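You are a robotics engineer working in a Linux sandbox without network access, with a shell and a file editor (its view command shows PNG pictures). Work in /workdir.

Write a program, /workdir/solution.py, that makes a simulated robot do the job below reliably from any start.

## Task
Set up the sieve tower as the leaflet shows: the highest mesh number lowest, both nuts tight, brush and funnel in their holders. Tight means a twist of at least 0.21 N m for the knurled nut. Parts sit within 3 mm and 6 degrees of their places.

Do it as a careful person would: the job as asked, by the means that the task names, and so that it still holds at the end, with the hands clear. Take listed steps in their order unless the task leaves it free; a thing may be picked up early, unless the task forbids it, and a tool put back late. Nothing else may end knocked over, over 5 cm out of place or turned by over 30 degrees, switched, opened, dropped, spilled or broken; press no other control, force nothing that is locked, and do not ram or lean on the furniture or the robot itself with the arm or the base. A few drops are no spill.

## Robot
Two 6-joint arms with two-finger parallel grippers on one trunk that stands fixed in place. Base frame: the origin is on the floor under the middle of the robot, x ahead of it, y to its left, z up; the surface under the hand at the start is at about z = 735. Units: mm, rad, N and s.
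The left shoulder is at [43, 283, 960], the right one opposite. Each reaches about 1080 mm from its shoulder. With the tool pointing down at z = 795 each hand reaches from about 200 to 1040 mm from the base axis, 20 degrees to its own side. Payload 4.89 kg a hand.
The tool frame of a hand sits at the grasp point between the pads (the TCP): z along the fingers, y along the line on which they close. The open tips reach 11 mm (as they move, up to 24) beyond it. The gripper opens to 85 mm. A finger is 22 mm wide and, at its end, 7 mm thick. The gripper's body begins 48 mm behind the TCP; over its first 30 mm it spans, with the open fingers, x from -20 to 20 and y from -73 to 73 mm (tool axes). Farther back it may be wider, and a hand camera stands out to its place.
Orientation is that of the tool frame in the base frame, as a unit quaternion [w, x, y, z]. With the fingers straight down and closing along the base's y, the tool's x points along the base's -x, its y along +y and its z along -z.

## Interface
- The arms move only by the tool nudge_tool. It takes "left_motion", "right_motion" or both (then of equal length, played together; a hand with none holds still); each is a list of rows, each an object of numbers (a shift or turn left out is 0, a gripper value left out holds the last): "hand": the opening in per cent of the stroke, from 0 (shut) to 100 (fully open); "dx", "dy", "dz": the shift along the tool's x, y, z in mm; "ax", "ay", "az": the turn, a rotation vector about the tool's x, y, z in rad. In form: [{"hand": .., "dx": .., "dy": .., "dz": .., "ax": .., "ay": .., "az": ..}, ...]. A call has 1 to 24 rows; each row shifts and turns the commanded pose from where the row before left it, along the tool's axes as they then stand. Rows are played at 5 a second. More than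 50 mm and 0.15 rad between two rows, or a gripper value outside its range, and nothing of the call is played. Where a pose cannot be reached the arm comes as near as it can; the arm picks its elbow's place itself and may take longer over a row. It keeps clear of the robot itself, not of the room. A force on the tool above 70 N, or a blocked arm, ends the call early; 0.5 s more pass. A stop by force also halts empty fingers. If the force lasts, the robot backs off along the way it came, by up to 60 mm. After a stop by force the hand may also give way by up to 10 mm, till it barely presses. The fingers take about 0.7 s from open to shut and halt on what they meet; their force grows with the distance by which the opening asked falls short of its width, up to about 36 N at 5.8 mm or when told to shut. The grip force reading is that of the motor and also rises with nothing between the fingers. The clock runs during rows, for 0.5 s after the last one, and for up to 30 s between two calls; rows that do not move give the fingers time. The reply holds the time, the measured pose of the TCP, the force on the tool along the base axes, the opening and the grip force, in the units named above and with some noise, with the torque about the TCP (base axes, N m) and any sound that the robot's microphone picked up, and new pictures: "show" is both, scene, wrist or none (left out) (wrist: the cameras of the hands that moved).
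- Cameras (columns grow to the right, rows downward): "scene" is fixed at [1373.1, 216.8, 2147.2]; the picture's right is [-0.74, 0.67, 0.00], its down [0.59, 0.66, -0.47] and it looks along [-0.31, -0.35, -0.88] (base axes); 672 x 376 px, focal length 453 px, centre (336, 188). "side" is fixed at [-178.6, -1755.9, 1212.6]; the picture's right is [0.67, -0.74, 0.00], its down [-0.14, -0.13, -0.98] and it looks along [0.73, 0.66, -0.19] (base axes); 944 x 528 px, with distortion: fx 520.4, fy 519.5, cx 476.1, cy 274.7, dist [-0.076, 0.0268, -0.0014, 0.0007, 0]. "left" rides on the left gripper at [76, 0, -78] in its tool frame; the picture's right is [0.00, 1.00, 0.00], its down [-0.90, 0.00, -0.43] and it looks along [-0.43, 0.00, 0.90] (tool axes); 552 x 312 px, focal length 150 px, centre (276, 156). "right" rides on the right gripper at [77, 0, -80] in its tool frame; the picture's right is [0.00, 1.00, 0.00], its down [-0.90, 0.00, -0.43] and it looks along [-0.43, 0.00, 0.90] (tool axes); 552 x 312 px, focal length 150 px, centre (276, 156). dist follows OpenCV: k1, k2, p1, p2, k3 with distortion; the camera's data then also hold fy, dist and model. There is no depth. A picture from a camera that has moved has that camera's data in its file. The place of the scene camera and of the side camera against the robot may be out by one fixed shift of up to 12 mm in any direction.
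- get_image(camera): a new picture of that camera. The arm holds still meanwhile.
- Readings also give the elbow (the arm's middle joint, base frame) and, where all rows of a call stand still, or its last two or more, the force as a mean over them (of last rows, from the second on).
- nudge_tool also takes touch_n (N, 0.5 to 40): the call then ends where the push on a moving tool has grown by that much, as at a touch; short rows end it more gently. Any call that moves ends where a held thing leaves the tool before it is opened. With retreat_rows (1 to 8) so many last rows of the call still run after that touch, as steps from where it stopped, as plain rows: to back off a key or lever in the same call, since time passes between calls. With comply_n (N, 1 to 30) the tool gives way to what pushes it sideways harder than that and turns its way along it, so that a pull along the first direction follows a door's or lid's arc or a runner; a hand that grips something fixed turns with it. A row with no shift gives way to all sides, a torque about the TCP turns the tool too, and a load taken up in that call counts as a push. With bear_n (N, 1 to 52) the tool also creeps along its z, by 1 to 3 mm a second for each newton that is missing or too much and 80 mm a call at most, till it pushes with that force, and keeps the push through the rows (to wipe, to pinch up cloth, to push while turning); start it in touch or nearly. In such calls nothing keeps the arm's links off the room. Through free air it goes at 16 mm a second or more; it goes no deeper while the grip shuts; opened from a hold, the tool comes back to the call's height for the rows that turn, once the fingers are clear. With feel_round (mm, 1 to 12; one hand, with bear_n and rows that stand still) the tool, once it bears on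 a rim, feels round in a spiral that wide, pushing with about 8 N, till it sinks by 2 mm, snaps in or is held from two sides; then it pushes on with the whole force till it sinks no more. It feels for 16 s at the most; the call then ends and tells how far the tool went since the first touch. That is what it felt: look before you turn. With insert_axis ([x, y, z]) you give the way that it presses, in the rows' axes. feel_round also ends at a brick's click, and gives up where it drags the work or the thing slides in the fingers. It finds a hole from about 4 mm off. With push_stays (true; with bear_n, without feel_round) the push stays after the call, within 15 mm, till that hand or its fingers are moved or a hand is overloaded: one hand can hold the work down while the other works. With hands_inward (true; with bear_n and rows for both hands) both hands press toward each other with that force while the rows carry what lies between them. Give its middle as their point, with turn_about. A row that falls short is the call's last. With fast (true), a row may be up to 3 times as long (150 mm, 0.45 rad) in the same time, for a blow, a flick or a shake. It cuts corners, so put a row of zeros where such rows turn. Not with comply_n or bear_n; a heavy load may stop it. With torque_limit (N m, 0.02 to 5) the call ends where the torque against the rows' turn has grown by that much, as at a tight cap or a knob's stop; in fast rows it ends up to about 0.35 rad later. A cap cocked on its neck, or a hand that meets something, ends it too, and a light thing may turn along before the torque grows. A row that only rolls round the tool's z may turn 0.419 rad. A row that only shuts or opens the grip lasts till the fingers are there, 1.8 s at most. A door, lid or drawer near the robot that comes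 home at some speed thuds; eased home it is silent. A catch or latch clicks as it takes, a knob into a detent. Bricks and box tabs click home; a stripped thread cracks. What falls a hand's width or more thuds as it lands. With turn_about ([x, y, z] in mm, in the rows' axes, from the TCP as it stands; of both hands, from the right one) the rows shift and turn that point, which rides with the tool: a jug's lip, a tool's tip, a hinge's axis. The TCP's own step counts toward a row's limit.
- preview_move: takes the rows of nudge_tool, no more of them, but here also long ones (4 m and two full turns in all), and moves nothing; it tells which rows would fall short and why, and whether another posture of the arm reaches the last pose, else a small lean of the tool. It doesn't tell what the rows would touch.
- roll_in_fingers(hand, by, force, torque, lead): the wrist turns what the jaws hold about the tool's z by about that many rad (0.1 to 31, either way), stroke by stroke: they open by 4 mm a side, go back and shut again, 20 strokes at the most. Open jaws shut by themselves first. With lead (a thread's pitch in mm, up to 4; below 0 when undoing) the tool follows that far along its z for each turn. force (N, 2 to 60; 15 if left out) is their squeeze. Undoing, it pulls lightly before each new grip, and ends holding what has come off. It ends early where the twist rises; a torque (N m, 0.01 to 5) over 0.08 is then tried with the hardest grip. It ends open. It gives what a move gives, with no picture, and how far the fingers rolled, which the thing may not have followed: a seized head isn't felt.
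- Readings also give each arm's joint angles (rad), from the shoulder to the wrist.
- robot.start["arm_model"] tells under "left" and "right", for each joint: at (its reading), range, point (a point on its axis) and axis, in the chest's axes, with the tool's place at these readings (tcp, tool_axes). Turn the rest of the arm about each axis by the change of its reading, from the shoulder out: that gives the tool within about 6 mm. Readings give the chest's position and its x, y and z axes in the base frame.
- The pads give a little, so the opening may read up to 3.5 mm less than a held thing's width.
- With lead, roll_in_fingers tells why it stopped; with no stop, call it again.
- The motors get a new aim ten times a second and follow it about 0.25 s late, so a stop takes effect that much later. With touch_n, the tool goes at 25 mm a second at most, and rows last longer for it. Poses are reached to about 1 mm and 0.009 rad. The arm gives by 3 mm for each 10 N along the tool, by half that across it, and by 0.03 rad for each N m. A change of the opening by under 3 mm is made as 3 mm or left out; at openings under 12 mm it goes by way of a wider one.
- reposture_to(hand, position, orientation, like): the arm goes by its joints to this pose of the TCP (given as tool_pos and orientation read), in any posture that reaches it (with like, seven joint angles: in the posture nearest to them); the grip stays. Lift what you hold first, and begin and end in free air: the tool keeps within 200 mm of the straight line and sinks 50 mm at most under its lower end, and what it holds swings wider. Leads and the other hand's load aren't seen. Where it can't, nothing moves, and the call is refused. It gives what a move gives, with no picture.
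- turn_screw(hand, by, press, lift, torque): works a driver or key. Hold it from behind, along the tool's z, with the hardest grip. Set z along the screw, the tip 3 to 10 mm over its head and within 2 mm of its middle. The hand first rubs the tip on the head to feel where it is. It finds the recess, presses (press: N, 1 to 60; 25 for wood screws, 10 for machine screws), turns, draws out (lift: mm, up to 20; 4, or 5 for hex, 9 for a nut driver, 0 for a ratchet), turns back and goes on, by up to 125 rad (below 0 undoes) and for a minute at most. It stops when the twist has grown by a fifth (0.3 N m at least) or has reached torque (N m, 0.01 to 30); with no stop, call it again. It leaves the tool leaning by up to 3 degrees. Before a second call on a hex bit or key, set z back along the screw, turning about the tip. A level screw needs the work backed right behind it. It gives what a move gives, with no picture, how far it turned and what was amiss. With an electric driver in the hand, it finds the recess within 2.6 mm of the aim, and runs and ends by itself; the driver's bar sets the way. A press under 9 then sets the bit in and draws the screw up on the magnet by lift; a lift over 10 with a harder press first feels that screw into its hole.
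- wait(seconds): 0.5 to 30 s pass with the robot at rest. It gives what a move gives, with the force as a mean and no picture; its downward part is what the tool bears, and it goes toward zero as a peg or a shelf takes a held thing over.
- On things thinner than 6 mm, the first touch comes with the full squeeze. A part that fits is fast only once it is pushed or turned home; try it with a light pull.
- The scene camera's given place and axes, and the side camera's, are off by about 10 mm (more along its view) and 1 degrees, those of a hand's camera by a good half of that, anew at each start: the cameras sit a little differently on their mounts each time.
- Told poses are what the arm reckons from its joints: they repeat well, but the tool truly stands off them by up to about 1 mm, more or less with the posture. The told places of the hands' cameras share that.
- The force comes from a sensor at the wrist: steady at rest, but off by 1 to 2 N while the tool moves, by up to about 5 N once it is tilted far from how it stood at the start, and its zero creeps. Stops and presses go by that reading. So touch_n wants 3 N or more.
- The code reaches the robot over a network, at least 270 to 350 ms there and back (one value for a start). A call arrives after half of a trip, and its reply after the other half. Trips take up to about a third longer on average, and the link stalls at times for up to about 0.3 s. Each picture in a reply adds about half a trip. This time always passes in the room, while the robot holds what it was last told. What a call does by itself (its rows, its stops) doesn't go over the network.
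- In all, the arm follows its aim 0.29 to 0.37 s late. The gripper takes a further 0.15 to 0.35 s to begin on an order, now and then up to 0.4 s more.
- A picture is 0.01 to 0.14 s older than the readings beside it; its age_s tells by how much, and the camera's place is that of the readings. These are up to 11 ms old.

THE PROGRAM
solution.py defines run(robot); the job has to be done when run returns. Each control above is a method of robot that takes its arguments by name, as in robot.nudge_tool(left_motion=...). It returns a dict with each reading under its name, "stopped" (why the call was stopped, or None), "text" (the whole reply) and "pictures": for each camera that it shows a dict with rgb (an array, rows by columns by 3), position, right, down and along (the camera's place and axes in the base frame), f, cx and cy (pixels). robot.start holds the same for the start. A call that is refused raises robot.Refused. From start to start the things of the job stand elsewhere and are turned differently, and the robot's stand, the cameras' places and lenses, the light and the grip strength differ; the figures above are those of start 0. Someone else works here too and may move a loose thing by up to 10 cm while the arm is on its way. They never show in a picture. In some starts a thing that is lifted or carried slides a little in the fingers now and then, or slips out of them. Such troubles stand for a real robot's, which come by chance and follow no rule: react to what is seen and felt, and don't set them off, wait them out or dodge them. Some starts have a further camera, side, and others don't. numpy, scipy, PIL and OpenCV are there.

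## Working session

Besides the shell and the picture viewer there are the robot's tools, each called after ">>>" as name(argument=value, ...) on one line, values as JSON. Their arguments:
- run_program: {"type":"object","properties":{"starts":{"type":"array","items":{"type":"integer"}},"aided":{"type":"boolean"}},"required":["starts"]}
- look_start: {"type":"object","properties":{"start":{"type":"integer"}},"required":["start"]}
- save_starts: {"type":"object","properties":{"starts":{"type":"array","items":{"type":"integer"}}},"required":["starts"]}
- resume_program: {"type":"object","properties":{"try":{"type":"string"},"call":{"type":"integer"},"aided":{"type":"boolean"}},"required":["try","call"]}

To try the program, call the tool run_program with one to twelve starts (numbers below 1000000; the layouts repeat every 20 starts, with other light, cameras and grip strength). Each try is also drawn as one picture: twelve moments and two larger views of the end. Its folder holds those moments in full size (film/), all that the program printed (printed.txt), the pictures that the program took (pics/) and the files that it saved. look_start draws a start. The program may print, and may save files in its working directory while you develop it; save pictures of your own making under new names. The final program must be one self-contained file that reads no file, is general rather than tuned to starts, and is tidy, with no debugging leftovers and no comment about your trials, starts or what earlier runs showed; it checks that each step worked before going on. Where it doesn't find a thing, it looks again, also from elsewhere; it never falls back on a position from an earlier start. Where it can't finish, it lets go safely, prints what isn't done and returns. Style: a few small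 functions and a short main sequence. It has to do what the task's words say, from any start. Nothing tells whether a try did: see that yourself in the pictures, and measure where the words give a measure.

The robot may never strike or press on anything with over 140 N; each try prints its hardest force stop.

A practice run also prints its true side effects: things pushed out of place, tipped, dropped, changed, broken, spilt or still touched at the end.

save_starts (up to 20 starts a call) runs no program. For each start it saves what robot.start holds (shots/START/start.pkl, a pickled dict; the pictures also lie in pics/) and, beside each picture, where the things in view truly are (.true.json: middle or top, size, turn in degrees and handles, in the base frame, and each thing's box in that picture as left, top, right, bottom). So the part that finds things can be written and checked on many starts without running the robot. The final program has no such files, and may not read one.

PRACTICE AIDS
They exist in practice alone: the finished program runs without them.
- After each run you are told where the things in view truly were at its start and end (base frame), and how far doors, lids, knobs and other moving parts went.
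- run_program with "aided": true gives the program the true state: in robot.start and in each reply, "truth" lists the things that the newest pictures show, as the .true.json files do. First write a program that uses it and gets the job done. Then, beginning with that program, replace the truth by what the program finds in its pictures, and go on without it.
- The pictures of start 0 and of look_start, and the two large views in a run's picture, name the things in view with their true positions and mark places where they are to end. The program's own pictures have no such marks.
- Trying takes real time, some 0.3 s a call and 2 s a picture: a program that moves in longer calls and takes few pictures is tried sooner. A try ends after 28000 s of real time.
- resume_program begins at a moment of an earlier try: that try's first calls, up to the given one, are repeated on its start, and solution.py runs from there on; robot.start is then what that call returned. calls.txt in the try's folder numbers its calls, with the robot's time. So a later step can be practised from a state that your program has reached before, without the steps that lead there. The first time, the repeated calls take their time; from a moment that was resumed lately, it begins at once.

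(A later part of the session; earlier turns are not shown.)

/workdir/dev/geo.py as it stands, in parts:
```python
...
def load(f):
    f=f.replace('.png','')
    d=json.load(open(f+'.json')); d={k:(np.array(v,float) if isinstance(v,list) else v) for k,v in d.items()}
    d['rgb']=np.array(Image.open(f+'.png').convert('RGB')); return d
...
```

```bash
cd /workdir; cat src/b_vision.py
```

```text
# ---------------------------------------------------------------- pictures

STILL = np.zeros((1, 3))


class View:
    """A picture of a hand's camera, prepared for comparing it with outlines and colours."""

    def __init__(self, arm, picture):
        self.arm, self.rgb = arm, picture['rgb'].astype(np.float32) / 255
        self.focus, self.centre = picture['f'], np.array([picture['cx'], picture['cy']]) - .5
        axes = Rotation.from_matrix(np.stack([picture[k] for k in ('right', 'down', 'along')], 1))
        self.told = frame(picture['position'], axes.as_rotvec())
        self.lab = cv2.GaussianBlur(cv2.cvtColor(self.rgb, cv2.COLOR_RGB2Lab), (0, 0), .6)
        self.free = np.ones(self.rgb.shape[:2], np.float32)
        for block in gripper_blocks(arm.opening):
            corners = self.pixels(apply(inv(self.pose) @ arm.pose, block.reshape(-1, 3)))
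            cv2.fillConvexPoly(self.free, cv2.convexHull(corners.round().astype(np.int32)), 0)
        self.free = cv2.erode(self.free, np.ones((5, 5)))
        dx, dy = (cv2.Sobel(self.lab, cv2.CV_32F, i, 1 - i, scale=1 / 8) for i in (1, 0))
        xx, xy, yy = ((a * b).sum(2) for a, b in ((dx, dx), (dx, dy), (dy, dy)))
        self.grain = np.dstack([(yy - xx) / (xx + yy + 4), -2 * xy / (xx + yy + 4), np.ones_like(xx)])
        self.grain *= self.free[..., None]
        self.masks = {}

    @property
    def pose(self):
        return inv(self.arm.stand) @ self.told @ mount_frame(self.arm.mount)

    def pixels(self, points):
        """Where points of the camera's frame lie in the picture."""
        return self.centre + self.focus * points[..., :2] / np.maximum(points[..., 2:], 1)

    def strokes(self, to_camera, edges):
        """The edges' pixels and their directions in the picture."""
        pixels = self.pixels(apply(to_camera, edges[:, :3]))
        return pixels, unit(self.pixels(apply(to_camera, edges[:, :3] + edges[:, 3:] / 10)) - pixels)

    def under(self, image, points, shifts):
        """The image's values at the points, for each of their shifts."""
        points, shifts = apply(inv(self.pose), points), shifts @ self.pose[:3, :3]
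        return sample(image, self.pixels(points.astype(np.float32) + shifts.astype(np.float32)[:, None]))

    def mask(self, colour):
        """For each pixel: whether it has the colour, and whether it is clear of the hand."""
        if colour not in self.masks:
            hsv = cv2.cvtColor(self.rgb * self.arm.balance.astype(np.float32), cv2.COLOR_RGB2HSV)
            hsv[..., 0] = (hsv[..., 0] + 30) % 360 - 30
            low, high = np.transpose(colour)
            self.masks[colour] = np.dstack([((hsv >= low) & (hsv <= high)).all(2) * self.free, self.free])
        return self.masks[colour]


def mount_frame(mount):
    return frame(mount[:3], mount[3:] / 150)


def sample(image, pixels):
    flat = pixels.reshape(len(pixels), -1, 2).astype(np.float32)
    return cv2.remap(image, flat, None, cv2.INTER_LINEAR).reshape(pixels.shape[:-1] + image.shape[2:])


def nearest_edges(view, pixels, directions, reach):
    """Seeks across each stroke for the picture's edge. Gives its pixel, the normal and a weight."""
    normals = directions[:, ::-1] * [1, -1]
    steps = np.arange(-reach - 1, reach + 1.1, .5)
    across = pixels[:, None] + steps[:, None] * normals[:, None]
    colours = sum(sample(view.lab, across + along * directions[:, None]) for along in (-1, 0, 1)) / 3
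    slope = norm(colours[:, 2:] - colours[:, :-2], axis=2)
    before, here, after, steps = slope[:, :-2], slope[:, 1:-1], slope[:, 2:], steps[2:-2]
    peaks = here * (here >= before) * (here >= after)
    best = np.arange(len(pixels)), (peaks * np.exp(-1.4 * (steps / reach) ** 2)).argmax(1)
    fine = (before - after)[best] / (2 * (before - 2 * here + after)[best] - 1e-9)
    found = pixels + (steps[best[1]] + np.clip(fine, -.5, .5) / 2)[:, None] * normals
    usable = (sample(view.free, pixels) > .99) & (sample(view.free, found) > .99) & (peaks[best] > 1)
    return found, normals, usable * np.minimum(peaks[best] / 6, 1)


def fit_edges(views, edges_for, to_camera, values, stiffness, reaches):
    """Adjusts values, held to their first guess by stiffness, till the edges lie on the pictures'."""
    guess, count = values, len(values)
    for reach in reaches:
        matrix, pull = np.diag(stiffness) + np.eye(count) * .02, stiffness * (values - guess)
        for view in views:
            now = to_camera(view, values)
            edges = edges_for(inv(now)[:3, 3])
            pixels, directions = view.strokes(now, edges)
            found, normals, weights = nearest_edges(view, pixels, directions, reach)
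            miss = ((pixels - found) * normals).sum(1)
            weights = weights / (1 + (4 * miss / reach) ** 2) ** 1.5
            moved = [view.pixels(apply(to_camera(view, values + step), edges[:, :3])) for step in np.eye(count) / 100]
            slopes = ((np.array(moved) - pixels) * normals).sum(2) * 100
            matrix, pull = matrix + slopes * weights @ slopes.T, pull + slopes @ (weights * miss)
        values = values - np.linalg.solve(matrix, pull)
    return values


def edge_scores(view, pose, edges, shifts=STILL):
    """For each shift of the pose: how well the picture's edges run along these, and how many are in sight."""
    x, y = view.strokes(inv(view.pose) @ pose, edges)[1].T
    grain = view.under(view.grain, apply(pose, edges[:, :3]), shifts)
    return np.stack([(grain[..., 0] * (x * x - y * y) + grain[..., 1] * 2 * x * y).mean(1), grain[..., 2].mean(1)])


def likeness(part, views, pose, shifts=STILL):
    """For each shift of the pose: how much the pictures look like the part, up to about 1."""
    eyes = [(inv(pose) @ view.pose)[:3, 3] for view in views]
    coloured, seen = sum(view.under(view.mask(part.colour), apply(pose, skin(part.kind, eye)), shifts).mean(1).T
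                         for view, eye in zip(views, eyes))
    enough = min(len(views), 2.5) * .6
    scores = np.minimum(.15 + 2 * coloured / np.maximum(seen, enough / 2), 1)
    worth = scores >= min(.5, scores.max())
    along, seen = sum(edge_scores(view, pose, outline(part.kind, eye), shifts[worth]) for view, eye in zip(views, eyes))
    scores[worth] *= along / np.maximum(seen, enough)
    return scores * worth


def exactness(part, views, pose):
    """Like likeness for one pose, but stricter: only edges that lie on the outline count."""
    hits = seen = 0
    for view in views:
        pixels, directions = view.strokes(inv(view.pose) @ pose, outline(part.kind, (inv(pose) @ view.pose)[:3, 3]))
        found, _, weights = nearest_edges(view, pixels, directions, 1.5)
        hits += np.mean(np.sqrt(weights) * np.exp(-(norm(found - pixels, axis=1) / .8) ** 2))
        seen += np.mean(sample(view.free, pixels))
    return hits / max(seen, .4)


LEVEL, LOOSE = (0, 0, 1e6, 1e6, 1e6, 0), (0, 0, .02, .02, .02, 0)


def refined(part, views, pose, stiffness=LOOSE, reaches=(4, 3, 2.5, 2, 1.5, 1.5)):
    """The pose, shifted and turned in the part's own frame till it fits the pictures."""
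    centre, stiffness = frame(middle(part.kind)), np.array(stiffness, float)
    stiffness[3] += 1e6 * (part.kind is CLAMP)
    about, back = pose @ centre, inv(centre)
    cameras = {view: inv(view.pose) @ about for view in views}
    change = lambda values: frame(values[:3], values[3:] / 30) @ back
    values = fit_edges(views, lambda eye: outline(part.kind, eye), lambda view, v: cameras[view] @ change(v),
                       np.zeros(6), stiffness, reaches)
    return about @ change(values)


def resting_turns(kind):
    """The ways a part may lie: first the usual ones, then the others."""
    def around(tilt, count, arc=2 * math.pi):
        return [yawed(arc * i / count) @ pitched(tilt) for i in range(count)]
    if kind is CLAMP:
        return around(0, 24, math.pi), around(.1, 48)
    if kind in (FUNNEL, BRUSH):
        return around(0, 1), around(1.25 if kind is FUNNEL else 1.55, 36) + around(math.pi, 1)
    if kind.two_way:
        return around(0, 1), around(.7, 4) + around(math.pi / 2, 8, math.pi)
    return around(0, 1), around(.43, 8) + around(math.pi, 1) + around(math.pi / 2, 12)


def candidates(part, views, turns, centres, half, step, others=(), keep=4):
    """The likeliest poses of the part, resting in one of the turns, in squares round the centres."""
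    grid = np.array(list(itertools.product(np.arange(-half, half + 1, step), repeat=2)), float)
    found, body = [], hull(part.kind)
    for turn, centre in itertools.product(turns, centres):
        turn = turn @ frame(-middle(part.kind))
        turned = apply(turn, body)
        lowest = turned[:, 2].min()
        foot = turned[turned[:, 2] < lowest + 1, :2].mean(0)
        pose = frame((*centre, BOARD[5] - lowest)) @ turn
        shifts = np.column_stack([grid, ground(grid + centre + foot) - BOARD[5]])
        scores = likeness(part, views, pose, shifts)
        for place, radius in others:
            scores[norm(grid + centre - place, axis=1) < radius] = -1
        found.append((scores.max(), frame(shifts[scores.argmax()]) @ pose))
    return [refined(part, views, pose, LEVEL if abs(pose[2, 2]) > .999 else LOOSE)
            for _, pose in sorted(found, key=lambda f: -f[0])[:keep]]


def oddness(kind, pose):
    """How many things speak against a loose part resting like this."""
    points = apply(pose, hull(kind))
    gap = (points[:, 2] - ground(points, -2)).min()
    leans, on_step = .02 < tilt_of(pose) < 1.2, np.ptp(ground(points, 2)) > 0
    return sum([abs(gap) > 3.5, leans and not on_step, tilt_of(pose) > 2.6, leans and tilt_of(pose) < .2])


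def examine(part, views, centre):
    """The pose near the centre that explains the pictures best."""
    usual, unusual = resting_turns(part.kind)
    poses = candidates(part, views, usual, [centre], 16, 2) + candidates(part, views, unusual, [centre], 16, 2, keep=7)
    return max(poses, key=lambda pose: exactness(part, views, pose) + likeness(part, views, pose)[0] / 2
               - .12 * oddness(part.kind, pose) - .03 * (tilt_of(pose) > .02))


def rough_stand(views):
    """The match and the pose (base frame) of the dark blue plate on the brown board."""
    xs, ys = np.arange(150, 1150, 4.), np.arange(-600, 700, 4.)
    floor = np.stack([*np.meshgrid(xs, ys, indexing='ij'), np.full((len(xs), len(ys)), 757.)], -1)
    patch = np.stack(np.meshgrid(np.arange(-140, 101, 4.), np.arange(-180, 181, 4.), [0], indexing='ij'), -1)[:, :, 0]
    best = 0, None
    for view in views:
        pixels = view.pixels(apply(inv(view.told), floor))
        yellowness = sample(view.lab[..., 2], pixels)
        for yaw in np.arange(-.4, .41, .05):
            template = np.where(inside(PLATE, apply(yawed(-yaw), patch)), -1, 1).astype(np.float32)
            _, match, _, (j, i) = cv2.minMaxLoc(cv2.matchTemplate(yellowness, template, cv2.TM_CCOEFF_NORMED))
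            if match > best[0]:
                best = match, frame((xs[i] + 140, ys[j] + 180, 0), (0, 0, yaw))
    return best


def fit_stand(arm, views, with_mount):
    """Fits the stand's place, and with_mount the camera's seat too. Gives how well it then fits."""
    def change(values):
        return frame(values[:3], (0, 0, values[3] / 200))

    def to_camera(view, values):
        return inv(view.told @ mount_frame(values[4:])) @ stand @ change(values)

    stiffness = np.array([0, 0, 10, 0] + [.02] * 6 if with_mount else [0, 0, 1e6, 0] + [1e6] * 6, float)
    stand, mount, fits = arm.stand, arm.mount, []
    for dx, dy in itertools.product((0, -9, 9), repeat=2):
        values = np.r_[dx, dy, 0, 0, mount]
        for detail, reaches in ((False, (9, 8, 7, 6, 5, 4, 3)), (True, (3, 2, 2, 1.5, 1.5))):
            values = fit_edges(views, lambda eye: stand_edges(eye, detail), to_camera, values, stiffness, reaches)
        arm.stand, arm.mount = stand @ change(values), values[4:]
        fits.append((np.mean([stand_likeness(view) for view in views]), arm.stand, arm.mount))
    quality, arm.stand, arm.mount = max(fits, key=lambda fit: fit[0])
    return quality


def stand_likeness(view):
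    edges = np.vstack([box_edges(box, view.pose[:3, 3], 6) for box in (PLATE, LABEL)])
    along, seen = edge_scores(view, np.eye(4), edges)[:, 0]
    return along / max(seen, .3)


def white_balance(views):
    """The gains that give the board its known colour."""
    spots = np.array(list(itertools.product(range(-190, 110, 15), range(-390, 390, 15), [BOARD[5]])), float)
    colours = []
    for view in views:
        pixels = view.pixels(apply(inv(view.pose), spots[~inside(PLATE, spots, 20)]))
        colours.append(sample(view.rgb, pixels)[sample(view.free, pixels) > .99])
    return BOARD_RGB / np.median(np.vstack(colours), 0)
```

```bash
cd /workdir; cat dev/lib1.py; cat dev/off.py; cat dev/t2.py dev/t4.py
```

```text
import numpy as np, math, pickle
from scipy.spatial.transform import Rotation as Rot
DOWN = np.array([[-1.,0,0],[0,1,0],[0,0,-1]])
def Rz(a): return Rot.from_rotvec([0,0,a]).as_matrix()
def Ry(a): return Rot.from_rotvec([0,a,0]).as_matrix()
def Rx(a): return Rot.from_rotvec([a,0,0]).as_matrix()
def qmat(q): return Rot.from_quat([q[1],q[2],q[3],q[0]]).as_matrix()
class Arm:
    def __init__(s, robot, side):
        s.robot, s.side = robot, side
        s.r = robot.start
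        s.sync()
    def meas(s): return np.array(s.r[s.side+'_tool_pos'],float), qmat(s.r[s.side+'_orientation'])
    def sync(s): s.p, s.R = s.meas()
    def rows(s, p, R, step=48, ang=0.14, n=None):
        rv = Rot.from_matrix(s.R.T@R).as_rotvec()
        n = n or max(1, math.ceil(max(np.linalg.norm(p-s.p)/step, np.linalg.norm(rv)/ang)))
        d=(p-s.p)/n; out=[]; Rc=s.R
        for i in range(n):
            dl=Rc.T@d
            out.append(dict(dx=dl[0],dy=dl[1],dz=dl[2],ax=rv[0]/n,ay=rv[1]/n,az=rv[2]/n))
            Rc=Rc@Rot.from_rotvec(rv/n).as_matrix()
        s.p,s.R=np.array(p,float),R
        return [{k:float(v) for k,v in r.items()} for r in out]
    def play(s, rows, **kw):
        show=kw.pop('show',None)
        for i in range(0,len(rows),24):
            k=dict(kw)
            if show and i+24>=len(rows): k['show']=show
            s.r=s.robot.nudge_tool(**{s.side+'_motion':rows[i:i+24]},**k)
            if s.r['stopped']:
                print('STOP',s.r['stopped']); s.sync(); break
        return s.r
    def go(s,p,R=None,hand=None,step=48,**kw):
        rows=s.rows(np.array(p,float), s.R if R is None else R, step)
        if hand is not None: rows[0]['hand']=hand
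        return s.play(rows,**kw)
    def pic(s):
        s.r=s.robot.get_image(camera=s.side); return s.r['pictures'][s.side]
    def err(s):
        p,R=s.meas(); return np.round(p-s.p,2), np.round(Rot.from_matrix(R@s.R.T).as_rotvec(),4)
LOG=[]
class Lost(Exception): pass
def F(A): return A.r[A.side+'_ft_force']
def st(A,tag): print(tag,A.meas()[0],'F',F(A),'M',A.r[A.side+'_moment'],'w',A.r[A.side+'_gripper_width'],'g',A.r[A.side+'_finger_force'])
def extra(r): print('   ',[l for l in r['text'].split('\n') if not l.startswith(('left_','right_','chest','left joints','right joints'))])
def snap(A,tag):
    c=A.robot.get_image(camera=A.side)
    LOG.append(dict(tag=tag,side=A.side,pic=c['pictures'][A.side],truth=c.get('truth'),p=A.meas()[0],R=A.meas()[1],w=A.r[A.side+'_gripper_width']))
    pickle.dump(LOG,open('log.pkl','wb')); return c['truth']
def find(T,n,near=None):
    T=T['things'] if isinstance(T,dict) else T
    T=[t for t in T if t['name']==n]
    return min(T,key=lambda t:0 if near is None else np.linalg.norm(np.array(t['centre'])-near)) if T else None
def go(A,p,R=None,**k):
    R=A.R if R is None else R
    A.sync(); r=A.go(p,R,**k); A.R=R
    if r['stopped'] and 'left the tool' in r['stopped']: raise Lost
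    return r
def fine(A,p,R=None):
    R=A.R if R is None else R
    for i in range(4):
        go(A,p,R); A.p=np.array(p,float); e=A.err()
        if np.abs(e[0]).max()<.35 and np.abs(e[1]).max()<.004: break
    print('  fine',i,e)
import sys,pickle,time,types; sys.path.insert(0,'dev')
import numpy as np, cv2
np.set_printoptions(precision=2,suppress=True,linewidth=190)
exec(open('src/a_model.py').read()+open('src/b_vision.py').read())
from geo import grid
class FA:
    def __init__(s,side): s.side=side; s.stand=np.eye(4); s.mount=np.zeros(6); s.opening=85; s.balance=np.ones(3)
    def view(s,l):
        T=np.eye(4); T[:3,:3]=l['R']; T[:3,3]=l['p']; s.pose=inv(s.stand)@T; s.opening=l.get('w',85); v=View(s,l['pic']); v.l=l; return v
def overlay(v,items,s=3,box=None,mask=False):
    im=cv2.resize((v.rgb*255).astype(np.uint8),None,fx=s,fy=s,interpolation=cv2.INTER_CUBIC); U=[]
    if mask:
        m=cv2.resize(v.free,None,fx=s,fy=s,interpolation=cv2.INTER_NEAREST); im[(cv2.dilate(m,np.ones((3,3)))-m)>0]=(255,0,255)
    for kind,pose in items:
        eye=(inv(pose)@v.pose)[:3,3]; e=stand_edges(eye,True) if kind is None else outline(kind,eye)
        uv=v.pixels(apply(inv(v.pose)@pose,e[:,:3])); U.append(uv)
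        for u in (uv+.5)*s:
            if np.abs(u).max()<1e4: cv2.circle(im,(int(u[0]),int(u[1])),1,(0,255,0),-1)
    if box:
        m=(U[0].min(0)+U[0].max(0))/2; a=np.clip(((m-box/2)*s).astype(int),0,[552*s-box*s,312*s-box*s]); im=im[a[1]:a[1]+box*s,a[0]:a[0]+box*s]
    return im
TN={'catch pan':'catch pan','sieve 325':'purple sieve','sieve 200':'blue sieve','sieve 150':'teal sieve','sieve 100':'green sieve','sieve 80':'yellow sieve','sieve 60':'orange sieve','sieve 40':'red sieve','lid':'sieve lid','clamp bar':'clamp bar','right buffer':'rubber buffer','left buffer':'rubber buffer','right nut':'knurled nut','left nut':'knurled nut','funnel':'powder funnel','brush':'sieve brush'}
def things(T): return T['things'] if isinstance(T,dict) else T
def versus(part,pose,arm,T):
    c=apply(arm.stand@pose,middle(part.kind)); L=[t for t in things(T) if t['name']==TN[part.name]]
    if not L: return np.full(3,np.nan),0,-1
    t=min(L,key=lambda t:norm(c-t['centre'])); return c-t['centre'],round(math.degrees(tilt_of(pose))),t['tilt']
exec(open('dev/off.py').read())
cal=pickle.load(open('data/cal2.pkl','rb')); out={}
for s in map(int,sys.argv[1:]):
    D=pickle.load(open(f'data/a{s}.pkl','rb')); P=parts_in_order(); arms={}; V={}
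    for h,sg in(('left',1),('right',-1)):
        A=arms[sg]=FA(h); A.stand,A.mount,A.balance=cal[s,h]; V[sg]=[A.view(l) for l in D['log'] if l['side']==h and l['tag']=='survey']
    others=[]
    for p in P[1:8]+P[:1]+P[8:]:
        t0=time.time(); C=list(itertools.product((-192,-64,64),p.side*np.array([0,128,256,384])))
        q,pose=search(p,V[p.side],resting_turns(p.kind)[0],C,64,4,others)
        e,t,tt=versus(p,pose,arms[p.side],D['truth']); c=apply(pose,middle(p.kind))
        o2=others+[(c[:2],35)]
        q2=search(p,V[p.side],resting_turns(p.kind)[0][::1 if p.kind is not CLAMP else 6],C,64,4,o2)[0]
        others.append((c[:2],min(p.kind.width,30)*.8)); 
        out[s,p.name]=pose; print(s,'%-12s'%p.name,'%.2f next %.2f'%(q,q2),e,t,tt,round(time.time()-t0,1),'  <<<<' if norm(e)>4 else '')
pickle.dump(out,open(f'data/sv{sys.argv[1]}.pkl','wb'))
exec(open('dev/off.py').read())
cal=pickle.load(open('data/cal2.pkl','rb')); sv={**pickle.load(open('data/sv0.pkl','rb')),**pickle.load(open('data/sv13.pkl','rb'))}; ims=[]
for s in map(int,sys.argv[1:]):
    D=pickle.load(open(f'data/a{s}.pkl','rb'))
    for p in parts_in_order():
        h='left' if p.side>0 else 'right'; A=FA(h); A.stand,A.mount,A.balance=cal[s,h]; c=apply(sv[s,p.name],middle(p.kind))
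        V=[A.view(l) for l in D['log'] if l['side']==h and l['tag']==TN[p.name] and norm(l['p'][:2]-apply(A.stand,c)[:2])<35]
        if not V: continue
        t0=time.time(); pose=examine(p,V,c[:2]); e=versus(p,pose,A,D['truth'])
        bad=norm(e[0])>2.2 or abs(e[1]-e[2])>6
        if bad or e[2] or p.kind is SIEVE: print(s,'%-12s'%p.name,int(V[0].pose[2,3]),'%.2f %.2f'%(likeness(p,V,pose)[0],exactness(p,V,pose)),*e,round(time.time()-t0,1),'  <<<<' if bad else '')
        if bad: ims+=[overlay(v,[(p.kind,pose)],4,60) for v in V]
pickle.dump(ims,open(f'/tmp/i{sys.argv[1]}.pkl','wb'))
```

```bash
cd /workdir; cat dev/e13.py dev/e14.py dev/e12.py; cat dev/t1.py; cat dev/pr.sh; cat dev/showlog.py dev/ims.py
```

```text
def run(robot):
    robot.start.update(robot.wait(seconds=.5))
    R=Arm(robot,'right'); B=np.array([526,47.6,0]); Rt=Rz(np.pi/2)@DOWN; R.R=Rt
    st(R,'start')
    r=R.play([{},{}],bear_n=10,feel_round=3); extra(r); st(R,'feel'); print(find(snap(R,'bar down'),'clamp bar'))
    p=R.meas()[0]; go(R,[p[0],p[1],932],step=2,touch_n=8); st(R,'down'); print(find(snap(R,'bar down'),'clamp bar'))
    R.play([{'hand':45},{}]); st(R,'open'); print(find(snap(R,'bar down'),'clamp bar'))
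    go(R,B+[0,0,1020]); T=snap(R,'after'); print(find(T,'clamp bar'))
    for k,(name,xy,sy,yaw,h) in enumerate((('rubber buffer',(379,-295),-1,0,15),('rubber buffer',(582,-168),1,1.3,15),('knurled nut',(365,-230),-1,1.,0),('knurled nut',(557,-302),1,1.57,0))):
        Q=Rz(yaw)@DOWN
        go(R,[*xy,1000],Q); go(R,[*xy,880],Q,hand=50); t=find(snap(R,name),name,[*xy,753]); print(t)
        c=np.array(t['centre'][:2]+[773.]); go(R,c,step=10,touch_n=5); fine(R,c); R.play([{'hand':h}]); st(R,'grip')
        go(R,c+[0,0,30]); print(find(snap(R,'held'),name,c))
        go(R,c+[0,0,230]); P=B+[0,70*sy,0]; go(R,P+[0,0,1000],DOWN); fine(R,P+[0,0,982]); print(P,find(snap(R,'over'),name,P+[0,0,970]))
        for i in range(1+(k<2)):
            r=go(R,P+[0,0,948],step=2,touch_n=4); st(R,'down')
            if not r['stopped']: break
        print(find(snap(R,'down'),name,P+[0,0,930]))
        if k>=2:
            for j in range(3):
                R.r=robot.roll_in_fingers(hand='right',by=25,force=15,torque=.27,lead=1.25); extra(R.r); st(R,'rolled'); print(find(snap(R,'rolled'),name,P+[0,0,930]))
                if R.r['stopped']: break
        R.play([{'hand':50},{}]); R.sync(); go(R,R.p+[0,0,30]); go(R,P+[0,0,1000],DOWN);print(find(snap(R,'left'),name,P+[0,0,930]))
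def run(robot):
    robot.start.update(robot.wait(seconds=.5))
    R=Arm(robot,'right'); B=np.array([526,47.6,0])
    go(R,B+[-100,-70,1020],DOWN,hand=100)
    Q=Ry(-.5)@DOWN
    go(R,[603,-102,1000],Q); go(R,[603,-102,860]); snap(R,'funnel'); go(R,[603,-102,815],hand=75,step=10,touch_n=4); snap(R,'funnel')
    R.play([{'hand':0}]); st(R,'grip'); print(find(snap(R,'funnel'),'powder funnel'))
    go(R,[603,-102,870],step=10);st(R,'up');  print(find(snap(R,'funnel'),'powder funnel'))
    H=B+[-56,-66,0]
    go(R,[H[0],-102,870],step=20);go(R,H+[0,0,870],step=20); fine(R,H+[0,0,866]); print(H,find(snap(R,'funnel'),'powder funnel'))
    for i in range(2): go(R,H+[0,0,825],step=2,touch_n=4); st(R,'down'); print(find(snap(R,'funnel'),'powder funnel'))
    R.play([{'hand':70},{}]); R.sync(); go(R,R.p+[-20,0,40],step=10);print(find(snap(R,'funnel'),'powder funnel'))
    go(R,[430,-257,900]);go(R,[480,-257,830],hand=50); snap(R,'brush'); go(R,[530,-257,797],step=10,touch_n=4); snap(R,'brush')
    R.play([{'hand':0}]); st(R,'grip'); print(find(snap(R,'brush'),'sieve brush'))
    go(R,[530,-257,860],step=10);st(R,'up');  print(find(snap(R,'brush'),'sieve brush'))
    H=B+[-56,66,0]
    go(R,[380,-257,880],step=20);go(R,[380,H[1],880],step=20);go(R,H+[0,0,860],step=20); fine(R,H+[0,0,848]); print(H,find(snap(R,'brush'),'sieve brush'))
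    for i in range(2): go(R,H+[0,0,808],step=2,touch_n=4); st(R,'down'); print(find(snap(R,'brush'),'sieve brush'))
    R.play([{'hand':50},{}]); R.sync(); go(R,R.p+[-50,0,40],step=10);print(find(snap(R,'brush'),'sieve brush'))
def run(robot):
    robot.start.update(robot.wait(seconds=.5))
    R=Arm(robot,'right'); B=np.array([526,47.6,0])
    go(R,B+[-100,-70,1020],DOWN,hand=100)
    go(R,B+[-100,-70,1020],Ry(-1.2)@DOWN)
    for p in((-10,-70,985),(10,-70,985),(10,0,985),(10,70,985)):
        go(R,B+p); snap(R,'side'); print(R.err())
exec(open('dev/off.py').read())
cal=pickle.load(open('data/cal.pkl','rb')); out={}
for s in (0,7,11,13,14,16):
    D=pickle.load(open(f'data/a{s}.pkl','rb'))
    for h in('left','right'):
        A=FA(h); L=[l for l in D['log'] if l['side']==h]; t0=time.time()
        m,A.stand=rough_stand([A.view(l) for l in L if l['tag']=='high'][:1]); r=A.stand[:2,3].copy()
        V=[A.view(l) for l in L if l['tag']=='base']; q=fit_stand(A,V,True); A.balance=white_balance(V)
        print(s,h,round(m,2),r,A.stand[:3,3],cal[s,h][6:8],A.mount-cal[s,h][:6],np.array([stand_likeness(v) for v in V]),round(time.time()-t0,1)); out[s,h]=(A.stand,A.mount,A.balance)
pickle.dump(out,open('data/cal2.pkl','wb'))
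L=pickle.load(open('runs/014_start4/log.pkl','rb')); A=FA('right'); A.stand=frame((526,47.6,0))
V=[A.view(l) for l in L+pickle.load(open('runs/013_start4/log.pkl','rb'))]; V=[v for v in V if norm(v.l['p'][:2]-[526,47])<110]; print(fit_stand(A,V,True),A.mount,A.stand[:3,3]); pickle.dump((A.stand,A.mount,white_balance(V)),open('data/cal4r.pkl','wb'))
grid([overlay(A.view(L[i]),[(None,np.eye(4))],2,mask=True)[200:,200:900] for i in (0,1,2,8,12,4)],2,'v/a.png')
#!/bin/bash
sed "s/'size': \[[^]]*\], //; s/; the commanded pose now.*//; s/the force on the tool changed by as much as was asked/touch/" $1/printed.txt | cut -c1-${2:-400}
import sys,pickle; sys.path.insert(0,'dev')
from geo import grid
import cv2
L=pickle.load(open(sys.argv[1]+'/log.pkl','rb')); x0,y0,x1,y1=map(int,sys.argv[2].split(',')); s=float(sys.argv[3]); cols=int(sys.argv[4]); ims=[]
sel=[int(a) for a in sys.argv[5:]] or range(len(L))
for i in sel:
    l=L[i]; im=cv2.resize(l['pic']['rgb'][y0:y1,x0:x1],None,fx=s,fy=s,interpolation=cv2.INTER_CUBIC); cv2.putText(im,f"{i} {l['tag']}",(2,14),0,.5,(0,255,255)); ims.append(im)
grid(ims,cols,'v/a.png')
import sys,pickle; sys.path.insert(0,'dev')
from geo import grid
grid(sum([pickle.load(open(f,'rb')) for f in sys.argv[2:]],[])[:48],int(sys.argv[1]),'v/a.png')
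```

View /workdir/start0/pics/000_scene.png

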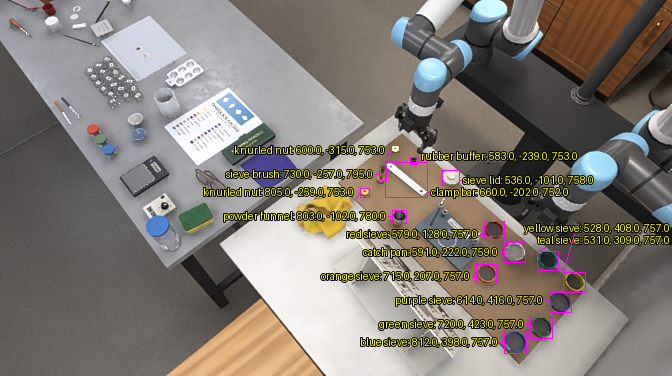

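View /workdir/start0/pics/000_side.png

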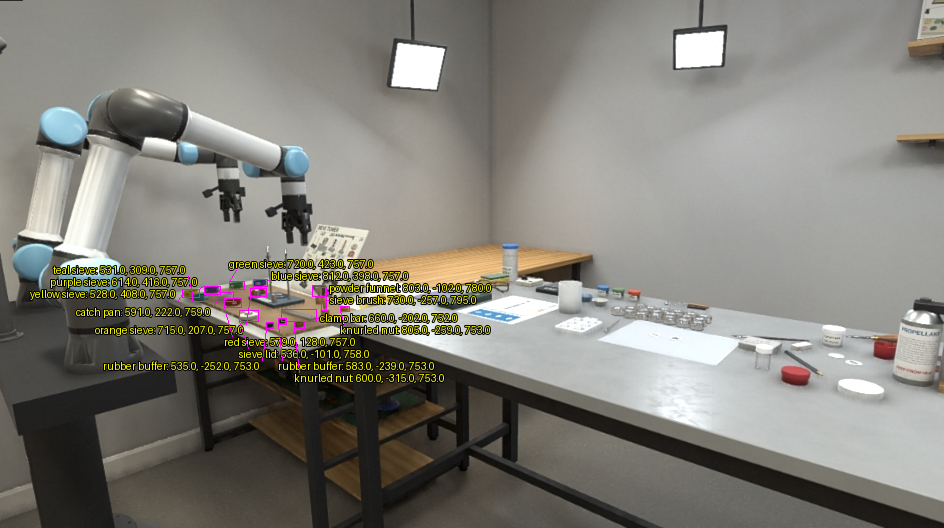

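```bash
cd /workdir; cat dev/e11.py; ls shots | head -30; ls shots/3 shots/3/pics; python3 -c "
import json
d=json.load(open('shots/3/pics/000_scene.true.json'))
print(json.dumps(d)[:1500])"; cat dev/geo.py | tail -12
```

```text
def run(robot):
    robot.start.update(robot.wait(seconds=.5))
    R=Arm(robot,'right'); B=np.array([526,47.6,0]); Rt=Rz(np.pi/2)@DOWN; R.R=Rt
    st(R,'start')
    for i in range(3):
        p=R.meas()[0]; go(R,[p[0],p[1],932],step=2,touch_n=8); st(R,'down'); t=find(snap(R,'bar down'),'clamp bar'); print(t)
        if t['foot_top_z'][0]<915: break
    R.play([{'hand':45},{}]); st(R,'open'); print(find(snap(R,'bar down'),'clamp bar'))
    go(R,B+[0,0,1020]); T=snap(R,'after'); print(find(T,'clamp bar'))
    for k,(xy,sy) in enumerate((((379,-295),-1),((582,-168),1))):
        go(R,[*xy,1000],DOWN); go(R,[*xy,830],DOWN,hand=50); t=find(snap(R,'buffer'),'rubber buffer',[*xy,753]); print(t)
        c=np.array(t['centre'][:2]+[773.]); fine(R,c); R.play([{'hand':20}]); st(R,'buf'); R.play([{'hand':0}]); st(R,'buf')
        go(R,c+[0,0,30]); print(find(snap(R,'buffer held'),'rubber buffer',c))
        go(R,c+[0,0,230]); P=B+[0,70*sy,0]; go(R,P+[0,0,1000]); fine(R,P+[0,0,982]); print(P,find(snap(R,'buffer over'),'rubber buffer',P+[0,0,970]))
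        for i in range(2):
            r=go(R,P+[0,0,948],step=2,touch_n=4); st(R,'down')
            if not r['stopped']: break
        print(find(snap(R,'buffer down'),'rubber buffer',P+[0,0,930]))
        R.play([{'hand':45},{}]); go(R,P+[0,0,1000]);print(find(snap(R,'buffer left'),'rubber buffer',P+[0,0,930]))
0
1
10
11
12
13
14
15
16
17
18
19
2
3
4
5
6
7
8
9
shots/3:
pics
start.pkl

shots/3/pics:
000_left.json
000_left.png
000_left.true.json
000_right.json
000_right.png
000_right.true.json
000_scene.json
000_scene.png
000_scene.true.json
000_side.json
000_side.png
000_side.true.json
{"time_s": 0.0, "things": [{"name": "catch pan", "centre": [437.0, 276.0, 759.0], "size": [59.0, 59.0, 25.0], "yaw": 101.0, "tilt": 0, "foot_top_z": [747.0, 772.0], "box": [529, 168, 544, 180]}, {"name": "purple sieve", "centre": [601.0, 400.0, 757.0], "size": [59.0, 59.0, 20.0], "yaw": -96.0, "tilt": 0, "foot_top_z": [747.0, 767.0], "box": [571, 197, 588, 210]}, {"name": "blue sieve", "centre": [365.0, 499.0, 754.0], "size": [59.0, 59.0, 20.0], "yaw": 37.0, "tilt": 23, "foot_top_z": [728.0, 779.0], "box": [574, 160, 590, 169]}, {"name": "teal sieve", "centre": [397.0, 376.0, 757.0], "size": [59.0, 59.0, 20.0], "yaw": -72.0, "tilt": 0, "foot_top_z": [747.0, 767.0], "box": [550, 163, 565, 174]}, {"name": "green sieve", "centre": [567.0, 533.0, 757.0], "size": [59.0, 59.0, 20.0], "yaw": 120.0, "tilt": 0, "foot_top_z": [747.0, 767.0], "box": [600, 192, 618, 205]}, {"name": "yellow sieve", "centre": [471.0, 490.0, 757.0], "size": [59.0, 59.0, 20.0], "yaw": 126.0, "tilt": 0, "foot_top_z": [747.0, 767.0], "box": [581, 175, 598, 187]}, {"name": "orange sieve", "centre": [653.0, 300.0, 757.0], "size": [59.0, 59.0, 20.0], "yaw": 154.0, "tilt": 0, "foot_top_z": [747.0, 767.0], "box": [550, 206, 567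, 220]}, {"name": "red sieve", "centre": [526.0, 308.0, 757.0], "size": [59.0, 59.0, 20.0], "yaw": -76.0, "tilt": 0, "foot_top_z": [747.0, 767.0], "box": [543, 183, 559, 196]}, {"name": "sieve lid", "centre": [385.0, 76.0, 758.0], "size": [59.0, 59.0, 23.0], "yaw": -118.0, "tilt": 0, "foot_to
    d=np.asarray(P,float)-c['position']; z=d@c['along']
    return np.stack([c['cx']+c['f']*(d@c['right'])/z,c['cy']+c['f']*(d@c['down'])/z],-1)
import cv2,pickle
def ortho(c,x0,x1,y0,y1,z,s=2):
    X,Y=np.meshgrid(np.arange(x1,x0,-1/s),np.arange(y1,y0,-1/s),indexing='ij')
    uv=proj(c,np.stack([X,Y,np.full_like(X,z)],-1)).astype(np.float32)
    return cv2.remap(c['rgb'],uv[...,0]-.5,uv[...,1]-.5,cv2.INTER_CUBIC)
def grid(ims,cols,out):
    h=max(i.shape[0] for i in ims);w=max(i.shape[1] for i in ims)
    W=np.zeros((h*((len(ims)+cols-1)//cols),w*cols,3),np.uint8)
    for k,i in enumerate(ims): W[h*(k//cols):h*(k//cols)+i.shape[0],w*(k%cols):w*(k%cols)+i.shape[1]]=i
    Image.fromarray(W).save(out)
```

```bash
cd /workdir; export OMP_NUM_THREADS=1; python3 - <<'E'
import pickle
L=pickle.load(open('runs/013_start4/log.pkl','rb'))
for i,l in enumerate(L): print(i,l['tag'],l['side'],l['p'].round(0),l['w'],end=' | ')
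print()
for r in ('009','010','011','012','014'):
  L=pickle.load(open(f'runs/{r}_start4/log.pkl','rb')); print(r,len(L),[l['tag'] for l in L])
E
```

```text
0 bar down right [527.  48. 939.] 23.9 | 1 bar down right [527.  48. 939.] 23.9 | 2 bar down right [527.  48. 939.] 38.4 | 3 after right [ 526.   48. 1020.] 38.4 | 4 rubber buffer right [ 379. -296.  880.] 42.3 | 5 held right [ 380. -296.  802.] 17.9 | 6 over right [526. -23. 982.] 17.9 | 7 down right [526. -22. 949.] 20.5 | 8 left right [ 525.  -22. 1000.] 42.3 | 9 rubber buffer right [ 583. -168.  880.] 42.3 | 10 held right [ 582. -168.  803.] 17.7 | 11 over right [526. 118. 982.] 17.7 | 12 down right [526. 118. 949.] 20.5 | 13 left right [526. 118. 999.] 42.3 | 14 knurled nut right [ 366. -230.  882.] 42.3 | 15 held right [ 365. -230.  803.] 26.0 | 16 over right [526. -23. 982.] 26.0 | 17 down right [526. -22. 968.] 26.0 | 18 rolled right [526. -22. 966.] 39.1 | 19 rolled right [526. -22. 964.] 39.1 | 20 rolled right [527. -22. 963.] 39.1 | 21 left right [ 526.  -23. 1000.] 42.3 | 22 knurled nut right [ 557. -303.  880.] 42.1 | 23 held right [ 557. -302.  802.] 28.1 | 24 over right [526. 118. 982.] 28.1 | 25 down right [526. 117. 973.] 28.1 | 26 rolled right [527. 118. 970.] 42.1 | 27 rolled right [527. 118. 968.] 42.1 | 28 rolled right [527. 118. 967.] 42.1 | 29 left right [ 526.  117. 1000.] 42.1 | 
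009 27 ['catch pan look', 'catch pan over', 'catch pan set', 'purple sieve look', 'purple sieve over', 'purple sieve set', 'blue sieve look', 'blue sieve over', 'blue sieve set', 'teal sieve look', 'teal sieve over', 'teal sieve set', 'green sieve look', 'green sieve over', 'green sieve set', 'yellow sieve look', 'yellow sieve over', 'yellow sieve set', 'orange sieve look', 'orange sieve over', 'orange sieve set', 'red sieve look', 'red sieve over', 'red sieve set', 'sieve lid look', 'sieve lid over', 'sieve lid set']
010 3 ['bar held', 'bar over', 'bar down']
011 15 ['bar down', 'bar down', 'bar down', 'bar down', 'after', 'buffer', 'buffer held', 'buffer over', 'buffer down', 'buffer left', 'buffer', 'buffer held', 'buffer over', 'buffer down', 'buffer left']
012 4 ['side', 'side', 'side', 'side']
014 16 ['funnel', 'funnel', 'funnel', 'funnel', 'funnel', 'funnel', 'funnel', 'funnel', 'brush', 'brush', 'brush', 'brush', 'brush', 'brush', 'brush', 'brush']
```

```bash
cd /workdir; export OMP_NUM_THREADS=1; python3 dev/showlog.py runs/009_start4 126,60,426,312 1.6 3 0 1 2 12 13 14 24 25 26; cp v/a.png v/b.png; python3 dev/showlog.py runs/013_start4 126,60,426,312 1.6 3 0 3 5 6 8 15 16 21 29
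```

```text
(no output)
```

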